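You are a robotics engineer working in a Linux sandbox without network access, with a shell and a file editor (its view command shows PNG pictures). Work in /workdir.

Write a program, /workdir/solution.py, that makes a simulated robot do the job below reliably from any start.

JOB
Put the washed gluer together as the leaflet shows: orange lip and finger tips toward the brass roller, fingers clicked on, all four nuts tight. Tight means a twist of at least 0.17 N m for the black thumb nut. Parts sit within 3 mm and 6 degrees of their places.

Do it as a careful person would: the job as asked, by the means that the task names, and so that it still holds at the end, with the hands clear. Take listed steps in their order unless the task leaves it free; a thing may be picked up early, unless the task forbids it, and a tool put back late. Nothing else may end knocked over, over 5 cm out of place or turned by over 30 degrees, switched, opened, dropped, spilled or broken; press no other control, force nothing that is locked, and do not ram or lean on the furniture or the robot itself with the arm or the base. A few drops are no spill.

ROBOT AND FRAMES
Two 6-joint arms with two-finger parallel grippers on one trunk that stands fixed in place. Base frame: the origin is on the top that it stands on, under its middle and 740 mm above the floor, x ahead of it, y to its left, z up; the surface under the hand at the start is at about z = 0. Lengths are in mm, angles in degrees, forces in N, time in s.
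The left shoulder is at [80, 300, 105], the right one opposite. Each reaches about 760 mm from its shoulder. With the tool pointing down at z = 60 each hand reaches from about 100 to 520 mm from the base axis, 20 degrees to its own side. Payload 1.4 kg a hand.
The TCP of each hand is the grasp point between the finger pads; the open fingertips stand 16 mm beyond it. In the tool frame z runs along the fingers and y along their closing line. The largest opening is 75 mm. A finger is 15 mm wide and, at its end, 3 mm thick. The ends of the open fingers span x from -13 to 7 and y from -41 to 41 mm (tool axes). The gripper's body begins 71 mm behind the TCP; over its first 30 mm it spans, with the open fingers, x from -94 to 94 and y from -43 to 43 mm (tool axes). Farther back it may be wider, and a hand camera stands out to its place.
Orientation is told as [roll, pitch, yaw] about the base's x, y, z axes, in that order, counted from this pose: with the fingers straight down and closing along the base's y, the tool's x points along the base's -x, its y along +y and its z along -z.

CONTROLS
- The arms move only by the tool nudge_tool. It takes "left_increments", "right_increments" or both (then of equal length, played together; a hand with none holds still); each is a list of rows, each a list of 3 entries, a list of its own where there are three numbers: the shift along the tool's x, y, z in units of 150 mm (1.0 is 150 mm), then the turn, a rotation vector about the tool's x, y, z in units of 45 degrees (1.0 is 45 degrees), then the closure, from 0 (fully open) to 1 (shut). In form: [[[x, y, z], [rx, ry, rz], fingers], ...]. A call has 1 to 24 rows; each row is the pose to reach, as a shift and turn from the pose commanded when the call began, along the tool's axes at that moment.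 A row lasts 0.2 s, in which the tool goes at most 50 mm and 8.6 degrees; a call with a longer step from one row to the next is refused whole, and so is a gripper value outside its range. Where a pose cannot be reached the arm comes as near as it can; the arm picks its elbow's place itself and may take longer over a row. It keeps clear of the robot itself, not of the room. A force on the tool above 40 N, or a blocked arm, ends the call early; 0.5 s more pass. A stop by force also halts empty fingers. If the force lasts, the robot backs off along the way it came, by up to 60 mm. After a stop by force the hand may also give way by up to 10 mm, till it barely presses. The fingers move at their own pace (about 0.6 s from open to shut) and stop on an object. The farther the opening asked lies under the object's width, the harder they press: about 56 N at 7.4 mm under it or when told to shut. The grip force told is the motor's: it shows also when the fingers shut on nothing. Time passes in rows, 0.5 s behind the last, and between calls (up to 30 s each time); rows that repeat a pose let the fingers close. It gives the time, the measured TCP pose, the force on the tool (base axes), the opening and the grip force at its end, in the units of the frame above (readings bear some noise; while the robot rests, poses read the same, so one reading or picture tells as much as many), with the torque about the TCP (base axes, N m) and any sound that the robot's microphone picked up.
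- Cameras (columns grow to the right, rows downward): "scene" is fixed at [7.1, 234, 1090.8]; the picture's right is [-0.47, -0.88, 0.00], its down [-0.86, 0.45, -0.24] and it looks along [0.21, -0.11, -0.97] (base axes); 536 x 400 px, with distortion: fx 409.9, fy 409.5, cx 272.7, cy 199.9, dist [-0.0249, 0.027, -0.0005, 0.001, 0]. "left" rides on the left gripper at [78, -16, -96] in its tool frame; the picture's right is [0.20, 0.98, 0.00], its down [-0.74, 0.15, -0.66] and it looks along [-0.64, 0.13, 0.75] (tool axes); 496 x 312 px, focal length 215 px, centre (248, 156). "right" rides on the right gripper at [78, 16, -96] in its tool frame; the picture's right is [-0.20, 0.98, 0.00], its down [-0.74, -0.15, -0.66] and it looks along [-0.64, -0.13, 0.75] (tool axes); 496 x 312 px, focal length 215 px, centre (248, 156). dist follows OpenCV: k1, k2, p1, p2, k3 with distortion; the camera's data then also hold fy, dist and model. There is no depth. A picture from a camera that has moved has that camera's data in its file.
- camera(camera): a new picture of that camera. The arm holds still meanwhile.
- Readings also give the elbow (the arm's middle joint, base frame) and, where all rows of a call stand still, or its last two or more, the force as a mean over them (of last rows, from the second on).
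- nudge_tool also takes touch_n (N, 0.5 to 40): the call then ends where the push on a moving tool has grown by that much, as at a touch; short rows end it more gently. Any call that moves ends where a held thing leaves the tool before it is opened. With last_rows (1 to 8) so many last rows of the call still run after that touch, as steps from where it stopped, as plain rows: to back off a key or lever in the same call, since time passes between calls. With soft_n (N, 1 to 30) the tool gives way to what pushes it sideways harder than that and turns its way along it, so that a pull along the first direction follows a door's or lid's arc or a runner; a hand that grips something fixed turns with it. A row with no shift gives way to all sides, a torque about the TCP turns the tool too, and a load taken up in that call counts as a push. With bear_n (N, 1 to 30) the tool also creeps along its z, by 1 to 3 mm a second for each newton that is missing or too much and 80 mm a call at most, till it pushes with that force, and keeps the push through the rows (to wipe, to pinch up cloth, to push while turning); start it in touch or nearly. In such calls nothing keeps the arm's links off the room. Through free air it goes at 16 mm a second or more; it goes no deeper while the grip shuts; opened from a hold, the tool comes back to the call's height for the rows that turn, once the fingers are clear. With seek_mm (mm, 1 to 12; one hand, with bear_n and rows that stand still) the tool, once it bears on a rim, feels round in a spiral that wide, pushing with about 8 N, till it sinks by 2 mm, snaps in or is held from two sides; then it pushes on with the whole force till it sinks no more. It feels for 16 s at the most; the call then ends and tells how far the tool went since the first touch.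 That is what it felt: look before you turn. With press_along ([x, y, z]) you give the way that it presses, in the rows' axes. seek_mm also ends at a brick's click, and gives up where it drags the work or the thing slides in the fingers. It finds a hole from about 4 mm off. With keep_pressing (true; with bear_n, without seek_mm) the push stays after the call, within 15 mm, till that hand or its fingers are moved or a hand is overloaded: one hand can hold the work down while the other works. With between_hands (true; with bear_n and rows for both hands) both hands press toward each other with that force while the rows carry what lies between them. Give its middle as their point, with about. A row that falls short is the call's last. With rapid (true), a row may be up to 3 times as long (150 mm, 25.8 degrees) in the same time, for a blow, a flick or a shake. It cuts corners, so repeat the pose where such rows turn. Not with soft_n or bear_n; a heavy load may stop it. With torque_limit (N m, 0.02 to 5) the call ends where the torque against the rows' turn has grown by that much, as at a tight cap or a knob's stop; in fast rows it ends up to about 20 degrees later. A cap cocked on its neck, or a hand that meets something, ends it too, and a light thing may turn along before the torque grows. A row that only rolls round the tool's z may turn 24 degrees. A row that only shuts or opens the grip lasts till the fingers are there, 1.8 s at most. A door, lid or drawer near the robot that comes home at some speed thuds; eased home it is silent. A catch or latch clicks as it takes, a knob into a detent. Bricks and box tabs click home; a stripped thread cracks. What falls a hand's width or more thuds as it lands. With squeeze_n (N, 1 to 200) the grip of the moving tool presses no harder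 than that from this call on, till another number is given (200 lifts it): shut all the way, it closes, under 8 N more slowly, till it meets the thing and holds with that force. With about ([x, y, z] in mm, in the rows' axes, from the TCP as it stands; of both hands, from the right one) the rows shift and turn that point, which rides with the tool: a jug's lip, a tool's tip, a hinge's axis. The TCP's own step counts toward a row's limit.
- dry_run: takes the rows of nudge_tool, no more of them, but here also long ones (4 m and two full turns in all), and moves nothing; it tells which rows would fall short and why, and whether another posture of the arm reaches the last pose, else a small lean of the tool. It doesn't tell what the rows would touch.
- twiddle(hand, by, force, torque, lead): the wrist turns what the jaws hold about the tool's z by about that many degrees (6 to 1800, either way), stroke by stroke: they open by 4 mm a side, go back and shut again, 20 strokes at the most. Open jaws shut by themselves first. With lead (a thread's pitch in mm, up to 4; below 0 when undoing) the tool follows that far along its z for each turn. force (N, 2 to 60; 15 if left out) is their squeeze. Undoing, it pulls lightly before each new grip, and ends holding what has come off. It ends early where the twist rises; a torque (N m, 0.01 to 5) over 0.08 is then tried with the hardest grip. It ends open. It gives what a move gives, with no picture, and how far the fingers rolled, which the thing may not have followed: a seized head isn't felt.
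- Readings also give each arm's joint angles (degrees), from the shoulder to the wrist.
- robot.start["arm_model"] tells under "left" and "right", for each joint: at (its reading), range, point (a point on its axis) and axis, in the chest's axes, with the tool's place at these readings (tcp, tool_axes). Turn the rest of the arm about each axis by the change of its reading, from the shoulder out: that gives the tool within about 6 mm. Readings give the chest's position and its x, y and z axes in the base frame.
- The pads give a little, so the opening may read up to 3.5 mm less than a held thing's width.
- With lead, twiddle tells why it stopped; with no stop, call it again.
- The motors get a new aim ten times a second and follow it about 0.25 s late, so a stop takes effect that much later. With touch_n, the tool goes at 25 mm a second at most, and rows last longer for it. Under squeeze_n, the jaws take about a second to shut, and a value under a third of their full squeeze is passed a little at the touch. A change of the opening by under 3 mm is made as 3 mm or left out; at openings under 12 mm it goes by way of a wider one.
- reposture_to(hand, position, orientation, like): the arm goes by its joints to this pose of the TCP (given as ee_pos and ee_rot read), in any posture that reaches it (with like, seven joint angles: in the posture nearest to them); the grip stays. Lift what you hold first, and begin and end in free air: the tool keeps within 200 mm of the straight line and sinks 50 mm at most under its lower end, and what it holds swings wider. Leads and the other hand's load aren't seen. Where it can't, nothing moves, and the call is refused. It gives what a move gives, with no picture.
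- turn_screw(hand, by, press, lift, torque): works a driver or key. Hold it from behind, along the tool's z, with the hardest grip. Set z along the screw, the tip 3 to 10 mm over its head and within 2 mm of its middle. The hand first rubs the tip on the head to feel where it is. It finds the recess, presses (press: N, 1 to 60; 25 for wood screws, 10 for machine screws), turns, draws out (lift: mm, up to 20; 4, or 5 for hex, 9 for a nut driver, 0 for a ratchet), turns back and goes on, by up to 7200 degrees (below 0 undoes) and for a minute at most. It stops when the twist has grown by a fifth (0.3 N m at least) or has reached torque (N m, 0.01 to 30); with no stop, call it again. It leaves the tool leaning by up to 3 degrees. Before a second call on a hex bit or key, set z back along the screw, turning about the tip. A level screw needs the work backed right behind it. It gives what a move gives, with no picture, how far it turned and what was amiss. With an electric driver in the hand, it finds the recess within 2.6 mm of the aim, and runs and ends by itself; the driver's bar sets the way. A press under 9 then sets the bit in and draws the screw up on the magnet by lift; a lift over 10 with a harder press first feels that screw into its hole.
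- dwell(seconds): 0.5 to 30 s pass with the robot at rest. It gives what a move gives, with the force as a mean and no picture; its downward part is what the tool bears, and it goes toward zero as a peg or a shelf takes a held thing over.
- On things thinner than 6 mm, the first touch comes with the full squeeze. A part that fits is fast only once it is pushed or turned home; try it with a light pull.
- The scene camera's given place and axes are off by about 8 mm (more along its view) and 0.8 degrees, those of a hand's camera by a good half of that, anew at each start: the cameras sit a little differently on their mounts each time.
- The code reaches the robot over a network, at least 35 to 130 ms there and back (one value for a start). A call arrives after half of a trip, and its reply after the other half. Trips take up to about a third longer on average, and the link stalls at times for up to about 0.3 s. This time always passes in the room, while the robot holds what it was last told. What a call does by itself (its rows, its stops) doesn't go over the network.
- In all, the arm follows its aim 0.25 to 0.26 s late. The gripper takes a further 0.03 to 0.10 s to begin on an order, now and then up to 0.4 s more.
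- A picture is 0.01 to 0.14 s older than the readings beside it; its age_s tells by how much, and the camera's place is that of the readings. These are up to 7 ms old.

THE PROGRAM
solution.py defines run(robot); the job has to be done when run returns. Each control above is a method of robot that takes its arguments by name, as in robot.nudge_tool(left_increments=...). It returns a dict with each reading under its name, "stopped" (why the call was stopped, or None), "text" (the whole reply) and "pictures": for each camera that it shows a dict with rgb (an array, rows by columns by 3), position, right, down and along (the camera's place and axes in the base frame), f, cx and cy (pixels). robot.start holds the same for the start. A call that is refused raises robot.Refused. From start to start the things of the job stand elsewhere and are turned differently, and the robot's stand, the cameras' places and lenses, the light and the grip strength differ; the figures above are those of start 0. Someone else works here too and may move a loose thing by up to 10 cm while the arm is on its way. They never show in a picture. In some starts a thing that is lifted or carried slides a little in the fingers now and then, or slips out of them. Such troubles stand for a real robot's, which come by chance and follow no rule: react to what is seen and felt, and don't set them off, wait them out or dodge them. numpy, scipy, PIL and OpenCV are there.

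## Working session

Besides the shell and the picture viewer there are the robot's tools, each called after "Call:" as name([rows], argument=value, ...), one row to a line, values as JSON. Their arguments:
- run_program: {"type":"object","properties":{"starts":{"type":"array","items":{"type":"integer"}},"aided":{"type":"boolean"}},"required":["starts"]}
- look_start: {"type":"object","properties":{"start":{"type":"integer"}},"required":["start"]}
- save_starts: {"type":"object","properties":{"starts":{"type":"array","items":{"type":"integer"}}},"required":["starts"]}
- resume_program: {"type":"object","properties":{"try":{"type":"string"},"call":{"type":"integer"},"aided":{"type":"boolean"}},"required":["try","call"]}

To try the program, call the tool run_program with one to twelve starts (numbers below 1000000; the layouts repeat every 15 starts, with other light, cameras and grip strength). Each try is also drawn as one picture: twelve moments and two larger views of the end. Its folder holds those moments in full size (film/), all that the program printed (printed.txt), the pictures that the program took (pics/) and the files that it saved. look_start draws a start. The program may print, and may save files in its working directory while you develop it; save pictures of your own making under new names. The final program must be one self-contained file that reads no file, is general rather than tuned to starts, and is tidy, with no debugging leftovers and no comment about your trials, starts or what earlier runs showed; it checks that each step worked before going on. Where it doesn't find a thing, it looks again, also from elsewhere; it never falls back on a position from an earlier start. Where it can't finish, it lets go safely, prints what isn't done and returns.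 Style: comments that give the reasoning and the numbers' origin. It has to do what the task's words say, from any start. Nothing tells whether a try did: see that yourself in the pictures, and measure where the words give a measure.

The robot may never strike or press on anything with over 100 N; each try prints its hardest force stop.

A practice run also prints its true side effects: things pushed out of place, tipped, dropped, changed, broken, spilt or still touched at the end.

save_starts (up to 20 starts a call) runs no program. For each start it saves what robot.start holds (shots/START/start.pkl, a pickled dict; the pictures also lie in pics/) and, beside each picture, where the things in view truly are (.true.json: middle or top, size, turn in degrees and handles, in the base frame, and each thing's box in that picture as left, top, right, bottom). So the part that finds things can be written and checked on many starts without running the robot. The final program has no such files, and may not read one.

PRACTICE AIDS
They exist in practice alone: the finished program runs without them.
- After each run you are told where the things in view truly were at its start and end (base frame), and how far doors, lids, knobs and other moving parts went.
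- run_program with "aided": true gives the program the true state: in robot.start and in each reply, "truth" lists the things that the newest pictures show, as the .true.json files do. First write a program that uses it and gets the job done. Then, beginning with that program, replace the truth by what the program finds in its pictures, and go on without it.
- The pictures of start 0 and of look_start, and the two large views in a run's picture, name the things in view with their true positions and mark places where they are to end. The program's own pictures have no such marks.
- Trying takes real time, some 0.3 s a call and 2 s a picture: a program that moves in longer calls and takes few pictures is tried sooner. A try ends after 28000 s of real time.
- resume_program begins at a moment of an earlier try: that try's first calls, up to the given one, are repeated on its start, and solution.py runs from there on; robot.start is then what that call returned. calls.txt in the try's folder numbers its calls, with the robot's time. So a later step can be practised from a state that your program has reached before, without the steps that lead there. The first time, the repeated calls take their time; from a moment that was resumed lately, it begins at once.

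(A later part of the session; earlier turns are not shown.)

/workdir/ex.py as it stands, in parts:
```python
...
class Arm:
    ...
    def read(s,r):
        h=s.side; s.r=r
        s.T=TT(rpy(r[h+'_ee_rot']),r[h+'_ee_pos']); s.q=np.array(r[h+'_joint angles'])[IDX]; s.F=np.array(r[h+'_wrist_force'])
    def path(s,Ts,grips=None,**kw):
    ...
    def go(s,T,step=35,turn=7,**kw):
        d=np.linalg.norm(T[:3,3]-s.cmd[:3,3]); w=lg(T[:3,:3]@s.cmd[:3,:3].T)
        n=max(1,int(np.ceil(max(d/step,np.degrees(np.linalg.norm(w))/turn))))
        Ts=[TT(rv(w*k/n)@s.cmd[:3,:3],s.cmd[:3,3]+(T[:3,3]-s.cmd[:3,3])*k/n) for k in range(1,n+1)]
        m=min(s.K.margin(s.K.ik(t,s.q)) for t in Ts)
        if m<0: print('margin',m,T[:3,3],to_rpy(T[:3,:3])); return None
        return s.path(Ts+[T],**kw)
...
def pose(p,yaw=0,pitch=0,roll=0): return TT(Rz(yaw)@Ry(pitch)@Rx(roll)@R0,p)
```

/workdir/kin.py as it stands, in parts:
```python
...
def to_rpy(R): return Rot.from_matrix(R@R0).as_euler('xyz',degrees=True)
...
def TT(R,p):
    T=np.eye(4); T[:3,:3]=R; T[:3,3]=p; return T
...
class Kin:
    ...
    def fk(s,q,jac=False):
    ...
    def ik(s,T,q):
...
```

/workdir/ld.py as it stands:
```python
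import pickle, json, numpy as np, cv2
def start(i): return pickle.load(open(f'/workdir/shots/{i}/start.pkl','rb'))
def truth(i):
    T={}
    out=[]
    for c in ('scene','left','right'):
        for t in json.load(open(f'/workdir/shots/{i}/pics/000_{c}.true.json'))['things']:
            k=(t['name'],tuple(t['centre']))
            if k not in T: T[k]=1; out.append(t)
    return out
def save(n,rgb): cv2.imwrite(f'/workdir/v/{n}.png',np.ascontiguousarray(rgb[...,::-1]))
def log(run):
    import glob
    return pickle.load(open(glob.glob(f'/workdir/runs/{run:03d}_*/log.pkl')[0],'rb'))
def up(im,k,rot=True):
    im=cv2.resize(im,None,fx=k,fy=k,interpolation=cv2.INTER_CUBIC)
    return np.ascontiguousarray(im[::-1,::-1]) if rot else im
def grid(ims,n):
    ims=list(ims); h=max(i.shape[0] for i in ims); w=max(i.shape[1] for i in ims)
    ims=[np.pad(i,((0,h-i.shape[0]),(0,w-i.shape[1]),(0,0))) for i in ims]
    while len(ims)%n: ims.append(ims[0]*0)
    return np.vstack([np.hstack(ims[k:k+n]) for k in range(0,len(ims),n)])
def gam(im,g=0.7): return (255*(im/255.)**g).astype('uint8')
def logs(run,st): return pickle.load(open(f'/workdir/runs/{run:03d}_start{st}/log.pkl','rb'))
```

```bash
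cd /workdir && cat gm.py t4.py t5.py && cat solution.py && python3 -c "
import ld
s=ld.start(4)
print(s.keys()); print(s['arm_model']); print(s['text'][:1500])"
```

```text
from meas import *
ZS=[16,6,-8,-25,-45]
GP={}
for k,(xa,xb,yi,yo) in enumerate([(-5,4,0,3),(-11,6,0.2,5),(-20,7,.7,9),(-33,8,1.3,15),(-48,10,2,22)]): GP.update({f'xa{k}':xa,f'xb{k}':xb,f'yi{k}':yi,f'yo{k}':yo})
GP['z0']=16
def fing(p):
    S=PS(); Z=[p['z0']]+ZS[1:]
    c=[[(p[a+str(k)],p[b+str(k)],Z[k]) for a,b in (('xa','yi'),('xb','yi'),('xb','yo'),('xa','yo'))] for k in range(5)]
    for k in range(4):
        S.hull(c[k]+c[k+1],False)
        for j in range(4): S.line(c[k][j],c[k+1][j])
    for j in range(4): S.line(c[0][j],c[0][(j+1)%4])
    return S
def mount(s): 
    R=Rot.from_matrix(np.array([[.2025*s,-.739,-.643],[.979,.1527*s,.1327*s],[0,-.656,.7545]])).as_matrix()
    return TT(R,[78,-16*s,-96])
def pre(o,s): T=np.diag([1.,s,1,1]); T[1,3]=s*o/2; return T
if __name__=='__main__':
    G=[]
    for st in (4,0,1,7):
        L=logs(6,st)
        for side,s in (('left',1),('right',-1)):
            g=dict(M0=inv(mount(s)),views=[(fimg(l['pic']['rgb']),l['opening']) for l in L if l['tag']=='open' and l['side']==side][:6],name=(st,side)); g['M']=g['M0'].copy(); G.append(g)
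        if st==4:
            for l in [l for l in L if l['tag']=='other'][:4]:
                M=inv(campose(l['pic']))@l['other']; m=pickle.load(open('mask5.pkl','rb'))['right']
                G.append(dict(M0=M,M=M.copy(),views=[(fimg(l['pic']['rgb']),75)],name='other',mask=m))
    def two(p,o):
        S=fing(p); V=np.array(S.V); n=len(V); S.V=list(V+[0,o/2,0])+list((V+[0,o/2,0])*[1,-1,1])
        S.hulls+=[[i+n for i in h] for h in S.hulls]; S.noedge=set(range(8)); S.extra+=[[i+n for i in h] for h in S.extra]; return S
    for g in G:
        v=dict(im=g['views'][0][0],mask=g.get('mask',np.zeros((312,496),bool)),M=g['M'])
        coarse(two(GP,75).finish(1.5),v,25); g['M']=v['M']
        if g['name']=='other': g['M0']=g['M'].copy()
    p=dict(GP); free=[k for k in p if k not in ('yi0','z0')]
    for it,R in enumerate((8,8,6,6,5,4,4,3,3,2,2,2,1.5,1.5)):
        nf=len(free); N=nf+6*len(G); H=np.zeros((N,N)); b=np.zeros(N); rs=[]
        dV=[]; V0=np.array(two(p,0).V)
        for k in free: q=dict(p); q[k]+=.01; dV.append((np.array(two(q,0).V)-V0)/.01)
        dV=np.array(dV); cache={}
        for j,g in enumerate(G):
            M=g['M']; ix=np.r_[np.arange(nf),nf+6*j+np.arange(6)]; ft=[]
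            for im,o in g['views']:
                S=two(p,o).finish(1.5); I,W,X,uv,n=visible(S,M,g.get('mask')); off,w=peaks(im,uv,n,R); w=w*(w>.9)
                a=K0[0]/X[:,2:]*np.c_[n,-(n*X[:,:2]).sum(1)/X[:,2]]
                J=np.c_[np.einsum('fnc,nc->nf',(dV[:,I]*W[None,...,None]).sum(2),a@M[:3,:3]),a,np.cross(X,a)]
                w=w/(1+(off/(R*.3))**2)**2; H[np.ix_(ix,ix)]+=J.T@(J*w[:,None]); b[ix]+=J.T@(w*off); rs.append(off[w>.2]); ft.append((w>.3).mean())
            D=g['M0']@inv(M); e=np.r_[D[:3,3],lg(D[:3,:3])]; pw=1/np.repeat((8,.06) if g['name']=='other' else (2.5,.006),3)**2; H[ix[-6:],ix[-6:]]+=pw; b[ix[-6:]]+=pw*e; g['fit']=np.mean(ft)
        for i,k in enumerate(free): H[i,i]+=1e5 if it<2 else 1; b[i]+=(GP[k]-p[k])*.05
        x=np.linalg.solve(H,b)
        for i,k in enumerate(free): p[k]+=x[i]
        for j,g in enumerate(G): g['M']=dT(x[nf+6*j:][:6])@g['M']
    print(np.concatenate(rs).std()); print(np.array([[p[a+str(k)] for a in ('xa','xb','yi','yo')] for k in range(5)]).round(2))
    for g in G:
        D=inv(g['M']); D0=inv(g['M0']); print(g['name'],(D[:3,3]-D0[:3,3]).round(1),np.degrees(lg(D[:3,:3]@D0[:3,:3].T)).round(2),round(g['fit'],2))
    pickle.dump((p,{g['name']:inv(g['M']) for g in G}),open('gm.pkl','wb'))
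    ims=[]
    for j,k in ((0,0),(1,3),(1,5),(2,0),(3,0),(4,0)):
        g=G[j]; im=overlay(two(p,g['views'][k][1]).finish(2),dict(im=g['views'][k][0],M=g['M'],mask=None),5); f=min(520/im.shape[1],330/im.shape[0]); ims.append(cv2.resize(im,None,fx=f,fy=f,interpolation=cv2.INTER_AREA))
    save('a',grid(ims,3))
import time; t=time.time()
from prog import *
from ld import *
print('import',time.time()-t)
mounts=pickle.load(open('gm.pkl','rb'))[1]; out={}
for st in (4,0,1,7):
    L=logs(6,st)
    for side in ('left','right'):
        res=[]; t=time.time()
        for l in L:
            if l['tag']!='frame' or l['side']!=side: continue
            v=View(l['pic']); Mo=mounts[st,side]; v.camera=l['T']@Mo
            v.blockers=[(JAW,inv(Mo)@p) for p in jaw_poses(l['opening'])]+[(PALM,inv(Mo))]
            F0=shift(354,58,0); tool=l['T']
            if res:
                n=min(res,key=lambda r:np.abs(r['q']-l['q']).sum()); c=[n['F']]
            else: c=[]
            c+=v.slide(FRAME,[tool@turn(a,b,y)@inv(tool)@F0 for a in (-3,0,3) for b in (-3,0,3) for y in(-3,0,3)],20,count=3) if len(res)<3 else v.slide(FRAME,c,12)
            f=max((v.fit(FRAME,p,sigmas(10,5),tool,reaches=(8,6,5,4,3,2,1.5,1.5)) for p in c),key=lambda f:f.share)
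            if f.share>.7: res.append(dict(q=l['q'],T=l['T'],cmd=l['cmd'],F=f.pose,H=f.information,share=f.share,n=f.count))
        out[st,side]=res; print(st,side,len(res),np.mean([r['share'] for r in res]).round(2),round(time.time()-t,1),np.mean([untwist(r['F']) for r in res],0).round(3),np.sqrt(np.diag(inv(res[5]['H']))).round(4))
pickle.dump(out,open('t4.pkl','wb'))
from prog import *
from ld import *
import kin
np.set_printoptions(precision=2,suppress=True,linewidth=170)
D=pickle.load(open('t4.pkl','rb')); mounts=pickle.load(open('gm.pkl','rb'))[1]
def grav(K,q):
    T,J,P=K.fk(q,True); A=J[3:].T
    pts=[((P[1]+P[2])/2,1.2,1),((P[2]+P[3])/2,.9,2),(P[4],.5,3),(P[5]+T[:3,2]*20,.9,5)]
    return np.array([sum(A[j]@np.cross(c-P[j],[0,0,-9.81*m])/1000 for c,m,l in pts if l>=j) for j in range(6)])
U=np.array([1,1,1,.01745,.01745,.01745]); KS={}
for key,res in D.items():
    K=KS[key]=kin.Kin(start(key[0])['arm_model'][key[1]])
    for r in res:
        r['qr']=r['q']; r['q']=K.ik(r['T'],r['q']); r['qc']=K.ik(r['cmd'],r['q']); r['g']=grav(K,r['q'])
if __name__=='__main__':
  print('IK vs read joints',np.std([r['q']-r['qr'] for res in D.values() for r in res],0))
  for st in (4,0,1,7):
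    for name,sg in dict(off=(2,1e-4,1e-4,1e-4,1e-4),mount=(2,1e-4,1e-4,1,1e-4),grav=(2,.4,1e-4,1,1e-4),back=(2,.4,.3,1,1e-4),base=(2,.4,.3,1,1)).items():
        sig=np.r_[20,20,5,np.tile(np.r_[np.repeat(sg[:3],6),np.array([1.5,.5,1.5,.3,.3,.3])*sg[3],np.array([2,2,2,.5,.5,.5])*sg[4]],2)]
        def f(x):
            F=shift(354+x[0],58+x[1],0)@turn(yaw=x[2]); e=[]
            for k,side in enumerate(('left','right')):
                y=x[3+30*k:][:30]; K=KS[st,side]; B=shift(60,300-600*k,0); B=B@twist(y[24:30]*U)@inv(B)
                for r in D[st,side]:
                    T=B@K.fk(r['q']+y[:6]+y[6:12]*r['g']+y[12:18]*np.clip((r['qc']-r['q'])/.3,-1,1))@twist(y[18:24]*U)
                    e.append(untwist(inv(T)@F@inv(r['F'])@r['T']))
            return np.array(e)
        Ws=np.array([np.linalg.cholesky(inv(inv(r['H'])+np.diag((np.array([.15,.15,.15,.04,.04,.04])*U)**2))).T for side in ('left','right') for r in D[st,side]])
        x=np.zeros(63); act=np.where(sig>1e-2)[0]
        for it in range(3):
            e=f(x); 
            if it<2: J=np.stack([(f(x+np.eye(63)[i]*.01)-e)/.01 for i in act],-1)
            A=(Ws@J).reshape(-1,len(act)); b=(Ws@e[...,None]).ravel(); w=1/(1+(b/3)**2) if it==2 else b*0+1
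            H=A.T@(A*w[:,None])+np.diag(sig[act]**-2.); x[act]-=np.linalg.solve(H,A.T@(w*b)+x[act]/sig[act]**2)
        e=f(x); print(st,name,np.sqrt(((e/U)**2).mean(0)),'chi',np.abs(Ws@e[...,None]).mean().round(2),x[:3])
        if name=='grav': print(np.hstack([x[3:33].reshape(5,6)[[0,1,3]],x[33:].reshape(5,6)[[0,1,3]]]))
    print(np.hstack([x[3:33].reshape(5,6)[[2,4]],x[33:].reshape(5,6)[[2,4]]]))
  for key in [(4,'left'),(4,'right'),(7,'left'),(7,'right')]:
    res=D[key]; o=[]
    for j in range(6):
        A=np.array([[np.sign(b['qc'][j]-a['qc'][j]),b['g'][j],1] for a,b in zip(res,res[1:])]); y=np.array([b['qc'][j]-b['q'][j] for b in res[1:]])
        c=np.linalg.lstsq(A,y,rcond=None)[0]; o.append(f'{c} {(A@c-y).std():.2f}')
    print(key,'; '.join(o))
import sys; sys.path.insert(0,'/workdir')
from ex import *
def run(robot):
    log=[]
    L=Arm(robot,'left',log); R=Arm(robot,'right',log)
    rng=np.random.default_rng(1)
    L.go(pose([370,280,190],0,-20)); R.go(pose([370,-280,190],0,-20))
    for A,s in ((L,1),(R,-1)):
        A.go(pose([400,s*130,190],-s*15,-30))
        for g in (0,.2,.4,.6,.8,1,0):
            A.grip=g; A.path([A.cmd]*4); A.snap('open'); print(g,A.r[A.side+'_opening'])
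        A.go(pose([330,s*280,190],0,-20))
    R.go(pose([220,-110,130],90,-60))
    for p,yaw,pit in [([220,40,130],0,0),([220,60,130],-45,0),([220,40,130],-90,0),([220,40,130],-135,0),([220,80,130],50,0),([220,40,160],-90,-45)]:
        if L.go(pose(p,yaw,pit)):
            R.snap('other'); L.read(R.r); log[-1]['other']=L.T; 
    L.go(pose([250,280,150],0,0)); R.go(pose([300,-250,190],30,-25))
    # frame from many postures
    for A,s in ((L,1),(R,-1)):
        n=0
        for k in range(2000):
            p=np.array([rng.uniform(200,420),58+s*rng.uniform(-130,220),rng.uniform(140,230)])
            T=pose(p,-s*rng.uniform(-30,120),rng.uniform(-35,5),rng.uniform(-15,15))
            q=A.K.ik(T,A.q)
            if A.K.margin(q)<4: continue
            c=(inv(T)@[350,58,30,1])[:3]-[78,-16*s,-96]; c/=np.linalg.norm(c)
            if c@[-.35,.05*s,.93]<.88: continue
            U=A.cmd
            if A.go(T) is None: continue
            A.snap('frame'); n+=1
            if n>=30: break
        A.go(pose([330,s*150,200],0,-25)); A.go(pose([300,s*300,170],0,-10))
    pickle.dump(log,open('log.pkl','wb'))
dict_keys(['stopped', 'text', 'clock', 'left_ee_pos', 'left_ee_rot', 'left_wrist_force', 'left_torque', 'left_opening', 'left_finger_force', 'left_joint angles', 'left_elbow', 'right_ee_pos', 'right_ee_rot', 'right_wrist_force', 'right_torque', 'right_opening', 'right_finger_force', 'right_joint angles', 'right_elbow', 'chest position', 'chest axes', 'pictures', 'arm_model'])
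{'left': {'at': [0.36, 25.51, 0.0, 76.36, 78.99, 89.8, 0.45], 'range': [[-148.0, 173.0], [-88.0, 118.0], [0.0, 0.0], [2.0, 175.0], [-88.0, 88.0], [2.0, 178.0], [-118.0, 118.0]], 'point': [[60.0, 300.0, -40.9], [80.0, 299.9, 0.0], [80.0, 299.9, 0.0], [193.7, 299.1, 238.3], [445.8, 297.6, 246.6], [484.2, 297.4, 172.0], [444.1, 297.5, 137.3]], 'axis': [[0.0, 0.0, -1.0], [0.0062, 1.0, 0.0], [0.0, 0.0, 0.0], [0.0062, 1.0, 0.0], [0.0062, 1.0, 0.0], [0.9999, -0.0062, -0.015], [0.015, 0.0034, 0.9999]], 'slides': [False, False, False, False, False, False, False], 'tcp': [398.2, 297.0, 7.0], 'tool_axes': [[-0.9999, -0.0016, 0.015], [-0.0016, 1.0, -0.0034], [-0.015, -0.0034, -0.9999]]}, 'right': {'at': [0.35, 26.6, 0.0, 73.34, 81.89, 89.6, 0.48], 'range': [[-148.0, 173.0], [-88.0, 118.0], [0.0, 0.0], [2.0, 175.0], [-88.0, 88.0], [2.0, 178.0], [-118.0, 118.0]], 'point': [[60.0, -300.0, -40.9], [80.0, -299.9, 0.0], [80.0, -299.9, 0.0], [198.2, -299.1, 236.1], [449.9, -297.6, 252.9], [487.0, -297.4, 177.7], [446.4, -297.4, 143.7]], 'axis': [[0.0, 0.0, 1.0], [-0.0061, 1.0, 0.0], [0.0, 0.0, 0.0], [-0.0061, 1.0, 0.0], [-0.0061, 1.0, 0.0], [-0.9995, -0.0061, 0.0319], [-0.032, 0.0068, -0.9995]], 'slides': [False, False, False, False, False, False, False], 'tcp': [398.2, -296.4, 14.1], 'tool_axes': [[-0.9995, 0.0022, 0.032], [0.0024, 1.0, 0.0067], [-0.032, 0.0068, -0.9995]]}}
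clock: 0.0
left_ee_pos: [398.2, 297.1, 112.0]
left_ee_rot: [-0.2, 0.9, 0.1]
left_wrist_force: [-1.1, -0.4, 0.2]
left_torque: [0.0, 0.0, -0.01]
left_opening: 75.0
left_finger_force: 0.0
left_joint angles: [0.4, 25.5, 0.0, 76.4, 79.0, 89.8, 0.4]
left_elbow: [194.1, 299.0, 343.0]
right_ee_pos: [398.2, -296.4, 119.0]
right_ee_rot: [0.4, 1.8, -0.1]
right_wrist_force: [-0.6, 0.1, 0.2]
right_torque: [0.0, -0.01, 0.04]
right_opening: 75.0
right_finger_force: 0.0
right_joint angles: [0.4, 26.6, 0.0, 73.3, 81.9, 89.6, 0.5]
right_elbow: [198.0, -299.2, 341.0]
chest position: [-0.0, 0.2, 105.1]
chest axes: [[1.0, 0.0, 0.0], [0.0, 1.0, 0.0], [0.0, 0.0, 1.0]]
```

View /workdir/start0/pics/000_scene.png

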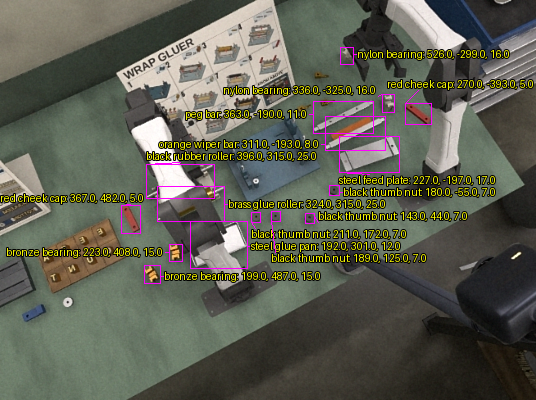

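```bash
cd /workdir && python3 -c "
from ld import *
L=log(5)
for i,l in enumerate(L): print(i,l['tag'],l['side'],l['T'][:3,3].round(0),end=' | ')
for i in range(15):
    print(); print(i, [(t['name'].split()[-2][:3]+t['name'].split()[-1][:3],)+tuple(int(c) for c in t['centre'][:2])+(int(t.get('turn',t.get('yaw',0)) or 0),) for t in truth(i) if t['centre'][1]<520 and 'letter' not in t['name']] if i in (0,4) else '',end='')
print(truth(0)[0])
"
```

```text
0 p02 left [599. 162. 222.] | 1 p12 left [602.  63. 225.] | 2 p11 left [556.  61. 152.] | 3 p01 left [550. 161. 150.] | 4 p00 left [502. 162.  67.] | 5 p10 left [506.  62.  64.] | 6 p32 right [ 609. -151.  221.] | 7 p22 right [606. -50. 224.] | 8 p21 right [563. -49. 150.] | 9 p31 right [ 565. -150.  145.] | 10 p30 right [ 511. -149.   63.] | 11 p20 right [509. -48.  65.] | 12 frame left [350. 117. 130.] | 13 frame left [350.  78. 131.] | 14 frame left [350.  17. 143.] | 15 frame left [348. -23. 124.] | 16 frame left [350.  -3. 124.] | 17 frame left [349.  77. 165.] | 18 frame left [378. 126. 126.] | 19 frame left [351. 146. 134.] | 20 frame left [399. 147. 142.] | 21 frame left [358.  56. 143.] | 22 frame left [369.  57. 143.] | 23 frame left [360. -32. 147.] | 24 frame left [332. 158. 146.] | 25 frame right [331. -98. 148.] | 26 frame right [351. 102. 140.] | 27 frame right [351. 144. 125.] | 28 frame right [369.  44. 147.] | 29 frame right [370. -35. 139.] | 30 frame right [418. -36. 132.] | 31 nylon right [ 390. -279.   52.] | 32 nylon right [ 390. -278.   61.] | 33 nylon right [ 378. -262.   55.] | 34 nylon right [ 378. -265.   62.] | 35 nylon right [ 381. -291.   57.] | 36 wiper right [ 304. -205.   45.] | 37 wiper right [ 302. -203.   54.] | 38 wiper right [ 290. -190.   46.] | 39 wiper right [ 290. -191.   53.]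 | 40 wiper right [ 293. -217.   48.] | 41 wiper right [ 300. -276.   52.] | 42 wiper right [ 291. -263.   53.] | 43 peg right [ 466. -205.   50.] | 44 peg right [ 464. -204.   56.] | 45 peg right [ 452. -190.   50.] | 46 peg right [ 452. -191.   56.] | 47 finger right [ 389. -192.   38.] | 48 finger right [ 388. -194.   45.] | 49 finger right [ 377. -180.   35.] | 50 finger right [ 376. -183.   44.] | 51 finger right [ 380. -207.   40.] | 52 cap right [ 295. -386.   36.] | 53 cap right [ 293. -386.   41.] | 54 cap right [ 285. -399.   36.] | 55 plate right [103. -82.  60.] | 56 plate right [104. -85.  68.] | 57 plate right [118. -93.  60.] | 58 plate right [ 92. -88.  60.] | 59 bronze left [264. 396.  53.] | 60 bronze left [264. 395.  59.] | 61 bronze left [252. 410.  52.] | 62 bronze left [252. 407.  60.] | 63 bronze left [255. 382.  55.] | 64 pan left [226. 276.  58.] | 65 pan left [225. 275.  60.] | 66 pan left [212. 292.  58.] | 67 pan left [215. 263.  60.] | 68 rollers left [362. 311.  77.] | 69 rollers left [360. 312.  83.] | 70 rollers left [350. 297.  77.] | 71 rollers left [351. 324.  86.] | 72 rollers left [363. 238.  78.] | 73 rollers left [361. 237.  85.] | 74 nut left [240. 159.  46.] | 75 nut left [228. 148.  44.] | 
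0 [('brobea', 223, 408, -103), ('nylbea', 336, -325, -104), ('checap', 367, 482, -88), ('brobea', 199, 487, -83), ('nylbea', 526, -299, -58), ('checap', 270, -393, -69), ('glupan', 192, 301, -95), ('glurol', 324, 315, -90), ('rubrol', 396, 315, -90), ('wipbar', 311, -193, -90), ('pegbar', 363, -190, -90), ('feepla', 227, -197, -98), ('thunut', 143, 44, -118), ('thunut', 211, 172, -89), ('thunut', 189, 125, -77), ('thunut', 180, -55, -85)]
1 
2 
3 
4 [('nylbea', 379, -282, -79), ('checap', 294, 482, -75), ('brobea', 211, 504, -67), ('nylbea', 485, -356, -68), ('checap', 283, -390, -108), ('glupan', 213, 280, -98), ('glurol', 324, 315, -90), ('rubrol', 396, 315, -90), ('wipbar', 291, -208, -91), ('pegbar', 453, -208, -92), ('feepla', 106, -103, -85), ('thunut', 166, 96, -105), ('thunut', 224, 163, -93), ('thunut', 186, 45, -118), ('thunut', 214, -57, -74), ('strfin', 476, 19, 17)]
5 
6 
7 
8 
9 
10 
11 
12 
13 
14 {'name': 'bronze bearing', 'centre': [223.0, 408.0, 15.0], 'size': [19.0, 38.0, 30.0], 'yaw': -103.0, 'tilt': 0, 'foot_top_z': [0.0, 30.0], 'box': [169, 244, 182, 261]}
```

```bash
cd /workdir && python3 -c "
from ld import *
L=log(5)
save('a',grid([up(L[i]['pic']['rgb'],1) for i in (12,25,31,36,47,55,59,64,74)],3))
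"
```

```text
(no output)
```

View /workdir/v/a.png

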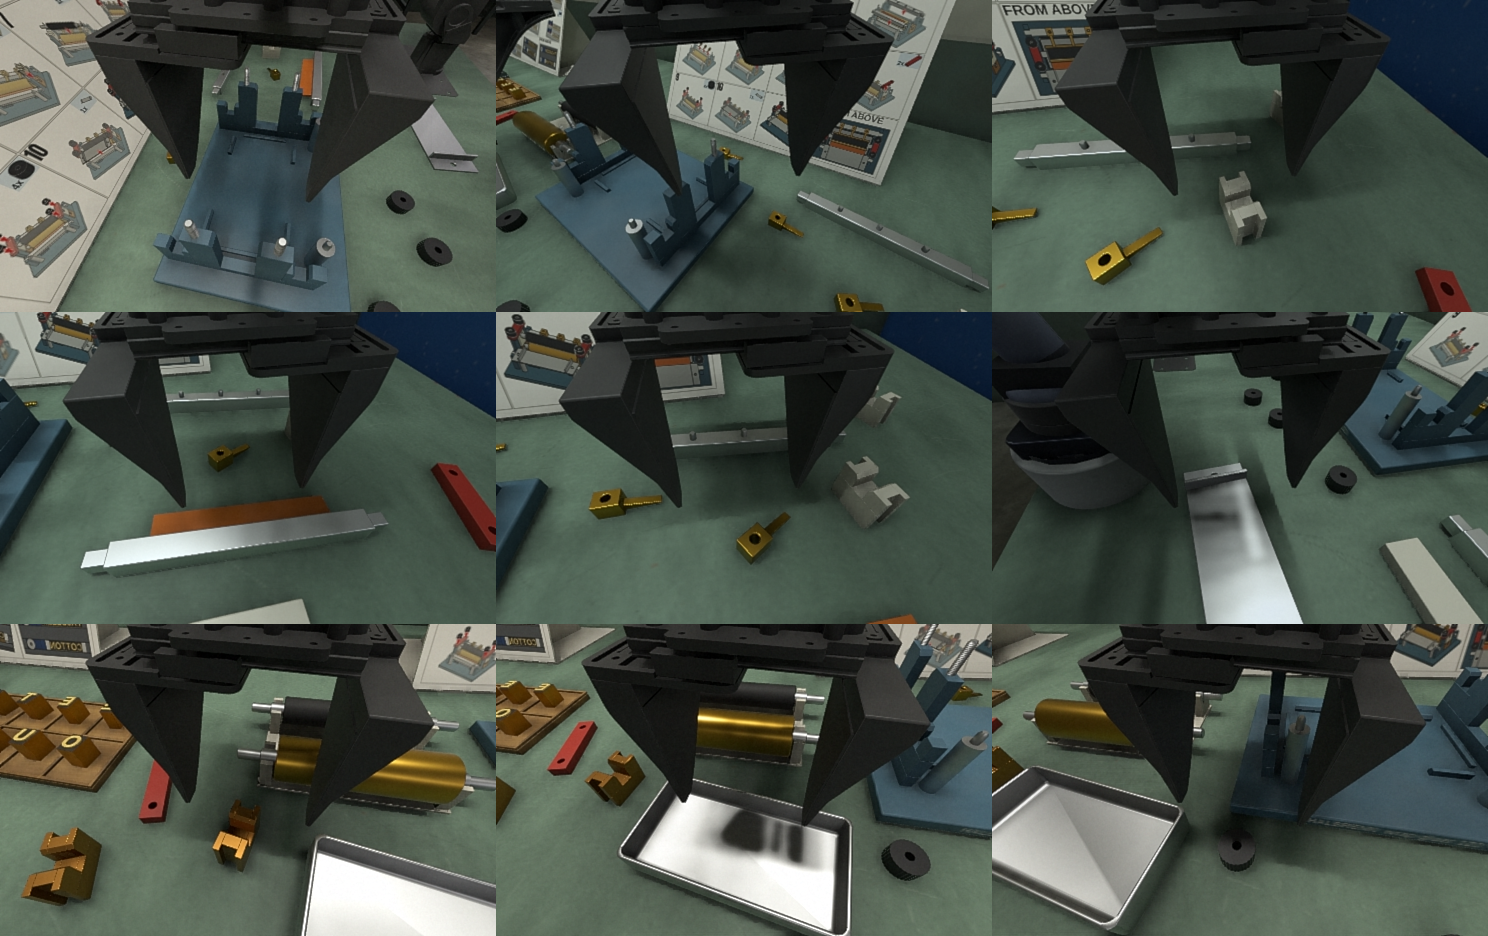

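```bash
cd /workdir && cat > solution.py <<'EOF'
import sys; sys.path.insert(0,'/workdir')
from ex import *
np.set_printoptions(precision=2,suppress=True,linewidth=170)
def run(robot):
    log=[]; out=open('out.txt','w')
    L=Arm(robot,'left',log); R=Arm(robot,'right',log)
    def rec(A,tag):
        log.append(dict(tag=tag,side=A.side,qc=A.K.ik(A.cmd,A.q),q=A.K.ik(A.T,A.q),F=A.F,M=A.r[A.side+'_torque'],T=A.T,cmd=A.cmd,t=A.r['clock']))
    for A,s in ((L,1),(R,-1)):
        rec(A,'init')
        A.go(pose([380,s*290,170],0,-20)); rec(A,'up')
        r=robot.reposture_to(hand=A.side,position=list(A.cmd[:3,3]),orientation=list(to_rpy(A.cmd[:3,:3]))); A.read(r); rec(A,'repo'); print(r['text'][:300],file=out)
        for P in (pose([380,s*290,170],0,-20),pose([330,s*120,170],-s*80,-15,s*10)):
            A.go(P); q0=A.K.ik(A.cmd,A.q)
            for d in np.r_[np.arange(0,1.51,.15),np.arange(1.35,-1.51,-.15),np.arange(-1.35,.61,.15)]:
                A.path([A.K.fk(q0+d)]); rec(A,'tri')
            for k in range(3):
                A.read(robot.dwell(seconds=1+2*k)); rec(A,'dwell')
            for d in (3,0,-3,0,1,0,-1,0):
                A.path([A.K.fk(q0+d)]); rec(A,'step'); A.read(robot.dwell(seconds=1)); rec(A,'step2')
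        if s==1: A.go(pose([380,s*290,170],0,-20))
    # press on the table with the right hand
    A=R; A.grip=1
    A.go(pose([250,-300,150],0,0)); A.go(pose([215,-300,40],0,0))
    for z in np.r_[np.arange(36,0,-2),np.arange(2,37,3)]:
        r=A.path([pose([215,-300,z],0,0)]); rec(A,'press')
    r=A.path([pose([215,-300,z],0,0) for z in np.arange(34,0,-3)],touch_n=6); rec(A,'touch'); print(r['text'],file=out)
    A.cmd=A.T.copy()
    for k in range(4): A.path([A.cmd@TT(np.eye(3),[0,0,-4*(k>0)])]); rec(A,'after')
    r=A.path([A.cmd]*12,bear_n=8); rec(A,'bear'); print(r['text'],file=out)
    A.cmd=A.T.copy()
    for k in range(4): A.path([A.cmd@TT(np.eye(3),[0,0,-4*(k>0)])]); rec(A,'after')
    r=robot.dry_run(right_increments=[[[0,0,-.1],[0,0,0],1],[[0,0,-4],[0,0,0],1]]); print(r['text'],file=out)
    A.go(pose([215,-300,100],0,0))
    pickle.dump(log,open('log.pkl','wb'))
EOF
```

```text
(no output)
```

Call:
run_program(starts=[4,7])

```text
start 4: the program crashed; ended at 54 s after 54 calls; force stops 0; side effects: none; picture: runs/007_start4/film.png
truly, at the start (base frame, mm): nylon bearing middle [379.0, -282.0, 16.0], turned -79.0 degrees; red cheek cap middle [294.0, 482.0, 5.0], turned -75.0 degrees; bronze bearing middle [211.0, 504.0, 15.0], turned -67.0 degrees; nylon bearing middle [485.0, -356.0, 16.0], turned -68.0 degrees; red cheek cap middle [283.0, -390.0, 5.0], turned -108.0 degrees; steel glue pan middle [213.0, 280.0, 12.0], turned -98.0 degrees; brass glue roller middle [324.0, 315.0, 25.0], turned -90.0 degrees; black rubber roller middle [396.0, 315.0, 25.0], turned -90.0 degrees; orange wiper bar middle [291.0, -208.0, 8.0], turned -91.0 degrees; peg bar middle [453.0, -208.0, 11.0], turned -92.0 degrees; steel feed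 plate middle [106.0, -103.0, 7.0], turned -85.0 degrees; black thumb nut middle [166.0, 96.0, 7.0], turned -105.0 degrees; black thumb nut middle [224.0, 163.0, 7.0], turned -93.0 degrees; black thumb nut middle [186.0, 45.0, 7.0], turned -118.0 degrees; black thumb nut middle [214.0, -57.0, 7.0], turned -74.0 degrees; brass stripper finger middle [476.0, 19.0, 7.0], turned 17.0 degrees
truly, at the end (base frame, mm): bronze bearing middle [253.0, 399.0, 15.0], turned -99.0 degrees; nylon bearing middle [379.0, -282.0, 16.0], turned -79.0 degrees; red cheek cap middle [294.0, 482.0, 5.0], turned -75.0 degrees; bronze bearing middle [211.0, 504.0, 15.0], turned -67.0 degrees; nylon bearing middle [485.0, -356.0, 16.0], turned -68.0 degrees; red cheek cap middle [283.0, -390.0, 5.0], turned -108.0 degrees; steel glue pan middle [213.0, 280.0, 12.0], turned -98.0 degrees; brass glue roller middle [324.0, 315.0, 25.0], turned -90.0 degrees; black rubber roller middle [396.0, 315.0, 25.0], turned -90.0 degrees; orange wiper bar middle [291.0, -208.0, 8.0], turned -91.0 degrees; peg bar middle [453.0, -208.0, 11.0], turned -92.0 degrees; steel feed plate middle [106.0, -103.0, 7.0], turned -85.0 degrees; black thumb nut middle [166.0, 96.0, 7.0], turned -105.0 degrees; black thumb nut middle [224.0, 163.0, 7.0], turned -93.0 degrees; black thumb nut middle [186.0, 45.0, 7.0], turned -118.0 degrees; black thumb nut middle [214.0, -57.0, 7.0], turned -74.0 degrees
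Traceback (most recent call last):
  File "solution.py", line 20, in run
    A.path([A.K.fk(q0+d)]); rec(A,'step'); A.read(robot.dwell(seconds=1)); rec(A,'step2')
    ~~~~~~^^^^^^^^^^^^^^^^
  File "/workdir/ex.py", line 17, in path
    r=s.rb.nudge_tool(**{s.side+'_increments':rows},**kw); s.cmd=T.copy(); s.read(r)
Refused: row 1 steps farther than a row can; nothing moved

start 7: the program crashed; ended at 52 s after 54 calls; force stops 0; side effects: none; picture: runs/007_start7/film.png
truly, at the start (base frame, mm): bronze bearing middle [248.0, 417.0, 15.0], turned -82.0 degrees; nylon bearing middle [237.0, -306.0, 16.0], turned -100.0 degrees; red cheek cap middle [394.0, 479.0, 5.0], turned -65.0 degrees; bronze bearing middle [276.0, 508.0, 15.0], turned -115.0 degrees; nylon bearing middle [429.0, -314.0, 16.0], turned -125.0 degrees; red cheek cap middle [370.0, -378.0, 5.0], turned -79.0 degrees; steel glue pan middle [202.0, 272.0, 12.0], turned -81.0 degrees; brass glue roller middle [324.0, 315.0, 25.0], turned -90.0 degrees; black rubber roller middle [396.0, 315.0, 25.0], turned -90.0 degrees; orange wiper bar middle [276.0, -173.0, 8.0], turned -91.0 degrees; peg bar middle [338.0, -185.0, 11.0], turned -99.0 degrees; steel feed plate middle [155.0, -182.0, 7.0], turned -79.0 degrees; black thumb nut middle [216.0, 164.0, 7.0], turned -84.0 degrees; black thumb nut middle [177.0, 90.0, 7.0], turned -103.0 degrees; black thumb nut middle [221.0, 79.0, 7.0], turned -87.0 degrees; black thumb nut middle [159.0, -22.0, 7.0], turned -78.0 degrees
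truly, at the end (base frame, mm): nylon bearing middle [237.0, -306.0, 16.0], turned -100.0 degrees; red cheek cap middle [394.0, 479.0, 5.0], turned -65.0 degrees; bronze bearing middle [276.0, 508.0, 15.0], turned -115.0 degrees; nylon bearing middle [429.0, -314.0, 16.0], turned -125.0 degrees; red cheek cap middle [370.0, -378.0, 5.0], turned -79.0 degrees; steel glue pan middle [202.0, 272.0, 12.0], turned -81.0 degrees; brass glue roller middle [324.0, 315.0, 25.0], turned -90.0 degrees; black rubber roller middle [396.0, 315.0, 25.0], turned -90.0 degrees; orange wiper bar middle [276.0, -173.0, 8.0], turned -91.0 degrees; peg bar middle [338.0, -185.0, 11.0], turned -99.0 degrees; steel feed plate middle [155.0, -182.0, 7.0], turned -79.0 degrees; black thumb nut middle [216.0, 164.0, 7.0], turned -84.0 degrees; black thumb nut middle [177.0, 90.0, 7.0], turned -103.0 degrees; black thumb nut middle [221.0, 79.0, 7.0], turned -87.0 degrees; black thumb nut middle [159.0, -22.0, 7.0], turned -78.0 degrees; brass stripper finger middle [415.0, -112.0, 7.0], turned 9.0 degrees
Traceback (most recent call last):
  File "solution.py", line 20, in run
    A.path([A.K.fk(q0+d)]); rec(A,'step'); A.read(robot.dwell(seconds=1)); rec(A,'step2')
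    ~~~~~~^^^^^^^^^^^^^^^^
  File "/workdir/ex.py", line 17, in path
    r=s.rb.nudge_tool(**{s.side+'_increments':rows},**kw); s.cmd=T.copy(); s.read(r)
Refused: row 1 steps farther than a row can; nothing moved
```

```bash
cd /workdir && sed -i "s/for d in (3,0,-3,0,1,0,-1,0):/for d in (2,0,-2,0,1,0,-1,0):/" solution.py
```

```text
(no output)
```

Call:
run_program(starts=[4,7])

```text
start 4: the program ran to its end; ended at 330 s after 309 calls; force stops 0; side effects: none; picture: runs/008_start4/film.png
truly, at the start (base frame, mm): nylon bearing middle [379.0, -282.0, 16.0], turned -79.0 degrees; red cheek cap middle [294.0, 482.0, 5.0], turned -75.0 degrees; bronze bearing middle [211.0, 504.0, 15.0], turned -67.0 degrees; nylon bearing middle [485.0, -356.0, 16.0], turned -68.0 degrees; red cheek cap middle [283.0, -390.0, 5.0], turned -108.0 degrees; steel glue pan middle [213.0, 280.0, 12.0], turned -98.0 degrees; brass glue roller middle [324.0, 315.0, 25.0], turned -90.0 degrees; black rubber roller middle [396.0, 315.0, 25.0], turned -90.0 degrees; orange wiper bar middle [291.0, -208.0, 8.0], turned -91.0 degrees; peg bar middle [453.0, -208.0, 11.0], turned -92.0 degrees; steel feed plate middle [106.0, -103.0, 7.0], turned -85.0 degrees; black thumb nut middle [166.0, 96.0, 7.0], turned -105.0 degrees; black thumb nut middle [224.0, 163.0, 7.0], turned -93.0 degrees; black thumb nut middle [186.0, 45.0, 7.0], turned -118.0 degrees; black thumb nut middle [214.0, -57.0, 7.0], turned -74.0 degrees; brass stripper finger middle [476.0, 19.0, 7.0], turned 17.0 degrees
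truly, at the end (base frame, mm): nylon bearing middle [379.0, -282.0, 16.0], turned -79.0 degrees; red cheek cap middle [294.0, 482.0, 5.0], turned -75.0 degrees; bronze bearing middle [211.0, 504.0, 15.0], turned -67.0 degrees; nylon bearing middle [485.0, -356.0, 16.0], turned -68.0 degrees; red cheek cap middle [283.0, -390.0, 5.0], turned -108.0 degrees; steel glue pan middle [213.0, 280.0, 12.0], turned -98.0 degrees; brass glue roller middle [324.0, 315.0, 25.0], turned -90.0 degrees; black rubber roller middle [396.0, 315.0, 25.0], turned -90.0 degrees; orange wiper bar middle [291.0, -208.0, 8.0], turned -91.0 degrees; peg bar middle [453.0, -208.0, 11.0], turned -92.0 degrees; steel feed plate middle [106.0, -103.0, 7.0], turned -85.0 degrees; black thumb nut middle [166.0, 96.0, 7.0], turned -105.0 degrees; black thumb nut middle [224.0, 163.0, 7.0], turned -93.0 degrees; black thumb nut middle [186.0, 45.0, 7.0], turned -118.0 degrees; black thumb nut middle [214.0, -57.0, 7.0], turned -74.0 degrees; brass stripper finger middle [476.0, 19.0, 7.0], turned 17.0 degrees
   ! right hand out of reach, approached as far as the arm can: row 4 (row 4: the arm would meet the robot's body; short by 6.0 mm and 0.0 degrees)
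   ! right hand out of reach, approached as far as the arm can: row 1 (row 1: the arm would meet the robot's body; short by 3.0 mm and 0.0 degrees)
   ! right hand out of reach, approached as far as the arm can: row 4 (row 4: the arm would meet the robot's body; short by 0.0 mm and 0.0 degrees)

start 7: the program ran to its end; ended at 320 s after 309 calls; force stops 0; side effects: none; picture: runs/008_start7/film.png
truly, at the start (base frame, mm): bronze bearing middle [248.0, 417.0, 15.0], turned -82.0 degrees; nylon bearing middle [237.0, -306.0, 16.0], turned -100.0 degrees; red cheek cap middle [394.0, 479.0, 5.0], turned -65.0 degrees; bronze bearing middle [276.0, 508.0, 15.0], turned -115.0 degrees; nylon bearing middle [429.0, -314.0, 16.0], turned -125.0 degrees; red cheek cap middle [370.0, -378.0, 5.0], turned -79.0 degrees; steel glue pan middle [202.0, 272.0, 12.0], turned -81.0 degrees; brass glue roller middle [324.0, 315.0, 25.0], turned -90.0 degrees; black rubber roller middle [396.0, 315.0, 25.0], turned -90.0 degrees; orange wiper bar middle [276.0, -173.0, 8.0], turned -91.0 degrees; peg bar middle [338.0, -185.0, 11.0], turned -99.0 degrees; steel feed plate middle [155.0, -182.0, 7.0], turned -79.0 degrees; black thumb nut middle [216.0, 164.0, 7.0], turned -84.0 degrees; black thumb nut middle [177.0, 90.0, 7.0], turned -103.0 degrees; black thumb nut middle [221.0, 79.0, 7.0], turned -87.0 degrees; black thumb nut middle [159.0, -22.0, 7.0], turned -78.0 degrees
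truly, at the end (base frame, mm): nylon bearing middle [162.0, -351.0, 16.0], turned -96.0 degrees; red cheek cap middle [394.0, 479.0, 5.0], turned -65.0 degrees; bronze bearing middle [276.0, 508.0, 15.0], turned -115.0 degrees; nylon bearing middle [429.0, -314.0, 16.0], turned -125.0 degrees; red cheek cap middle [370.0, -378.0, 5.0], turned -79.0 degrees; steel glue pan middle [202.0, 272.0, 12.0], turned -81.0 degrees; brass glue roller middle [324.0, 315.0, 25.0], turned -90.0 degrees; black rubber roller middle [396.0, 315.0, 25.0], turned -90.0 degrees; orange wiper bar middle [276.0, -173.0, 8.0], turned -91.0 degrees; peg bar middle [338.0, -185.0, 11.0], turned -99.0 degrees; steel feed plate middle [155.0, -182.0, 7.0], turned -79.0 degrees; black thumb nut middle [216.0, 164.0, 7.0], turned -84.0 degrees; black thumb nut middle [177.0, 90.0, 7.0], turned -103.0 degrees; black thumb nut middle [221.0, 79.0, 7.0], turned -87.0 degrees; black thumb nut middle [159.0, -22.0, 7.0], turned -78.0 degrees; brass stripper finger middle [415.0, -112.0, 7.0], turned 9.0 degrees
   ! right hand out of reach, approached as far as the arm can: row 5 (row 5: the arm would meet the robot's body; short by 3.0 mm and 0.0 degrees)
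   ! right hand out of reach, approached as far as the arm can: row 1 (row 1: the arm would meet the robot's body; short by 3.0 mm and 0.0 degrees)
   ! right hand out of reach, approached as far as the arm can: row 4 (row 4: the arm would meet the robot's body; short by 0.0 mm and 0.0 degrees)
```

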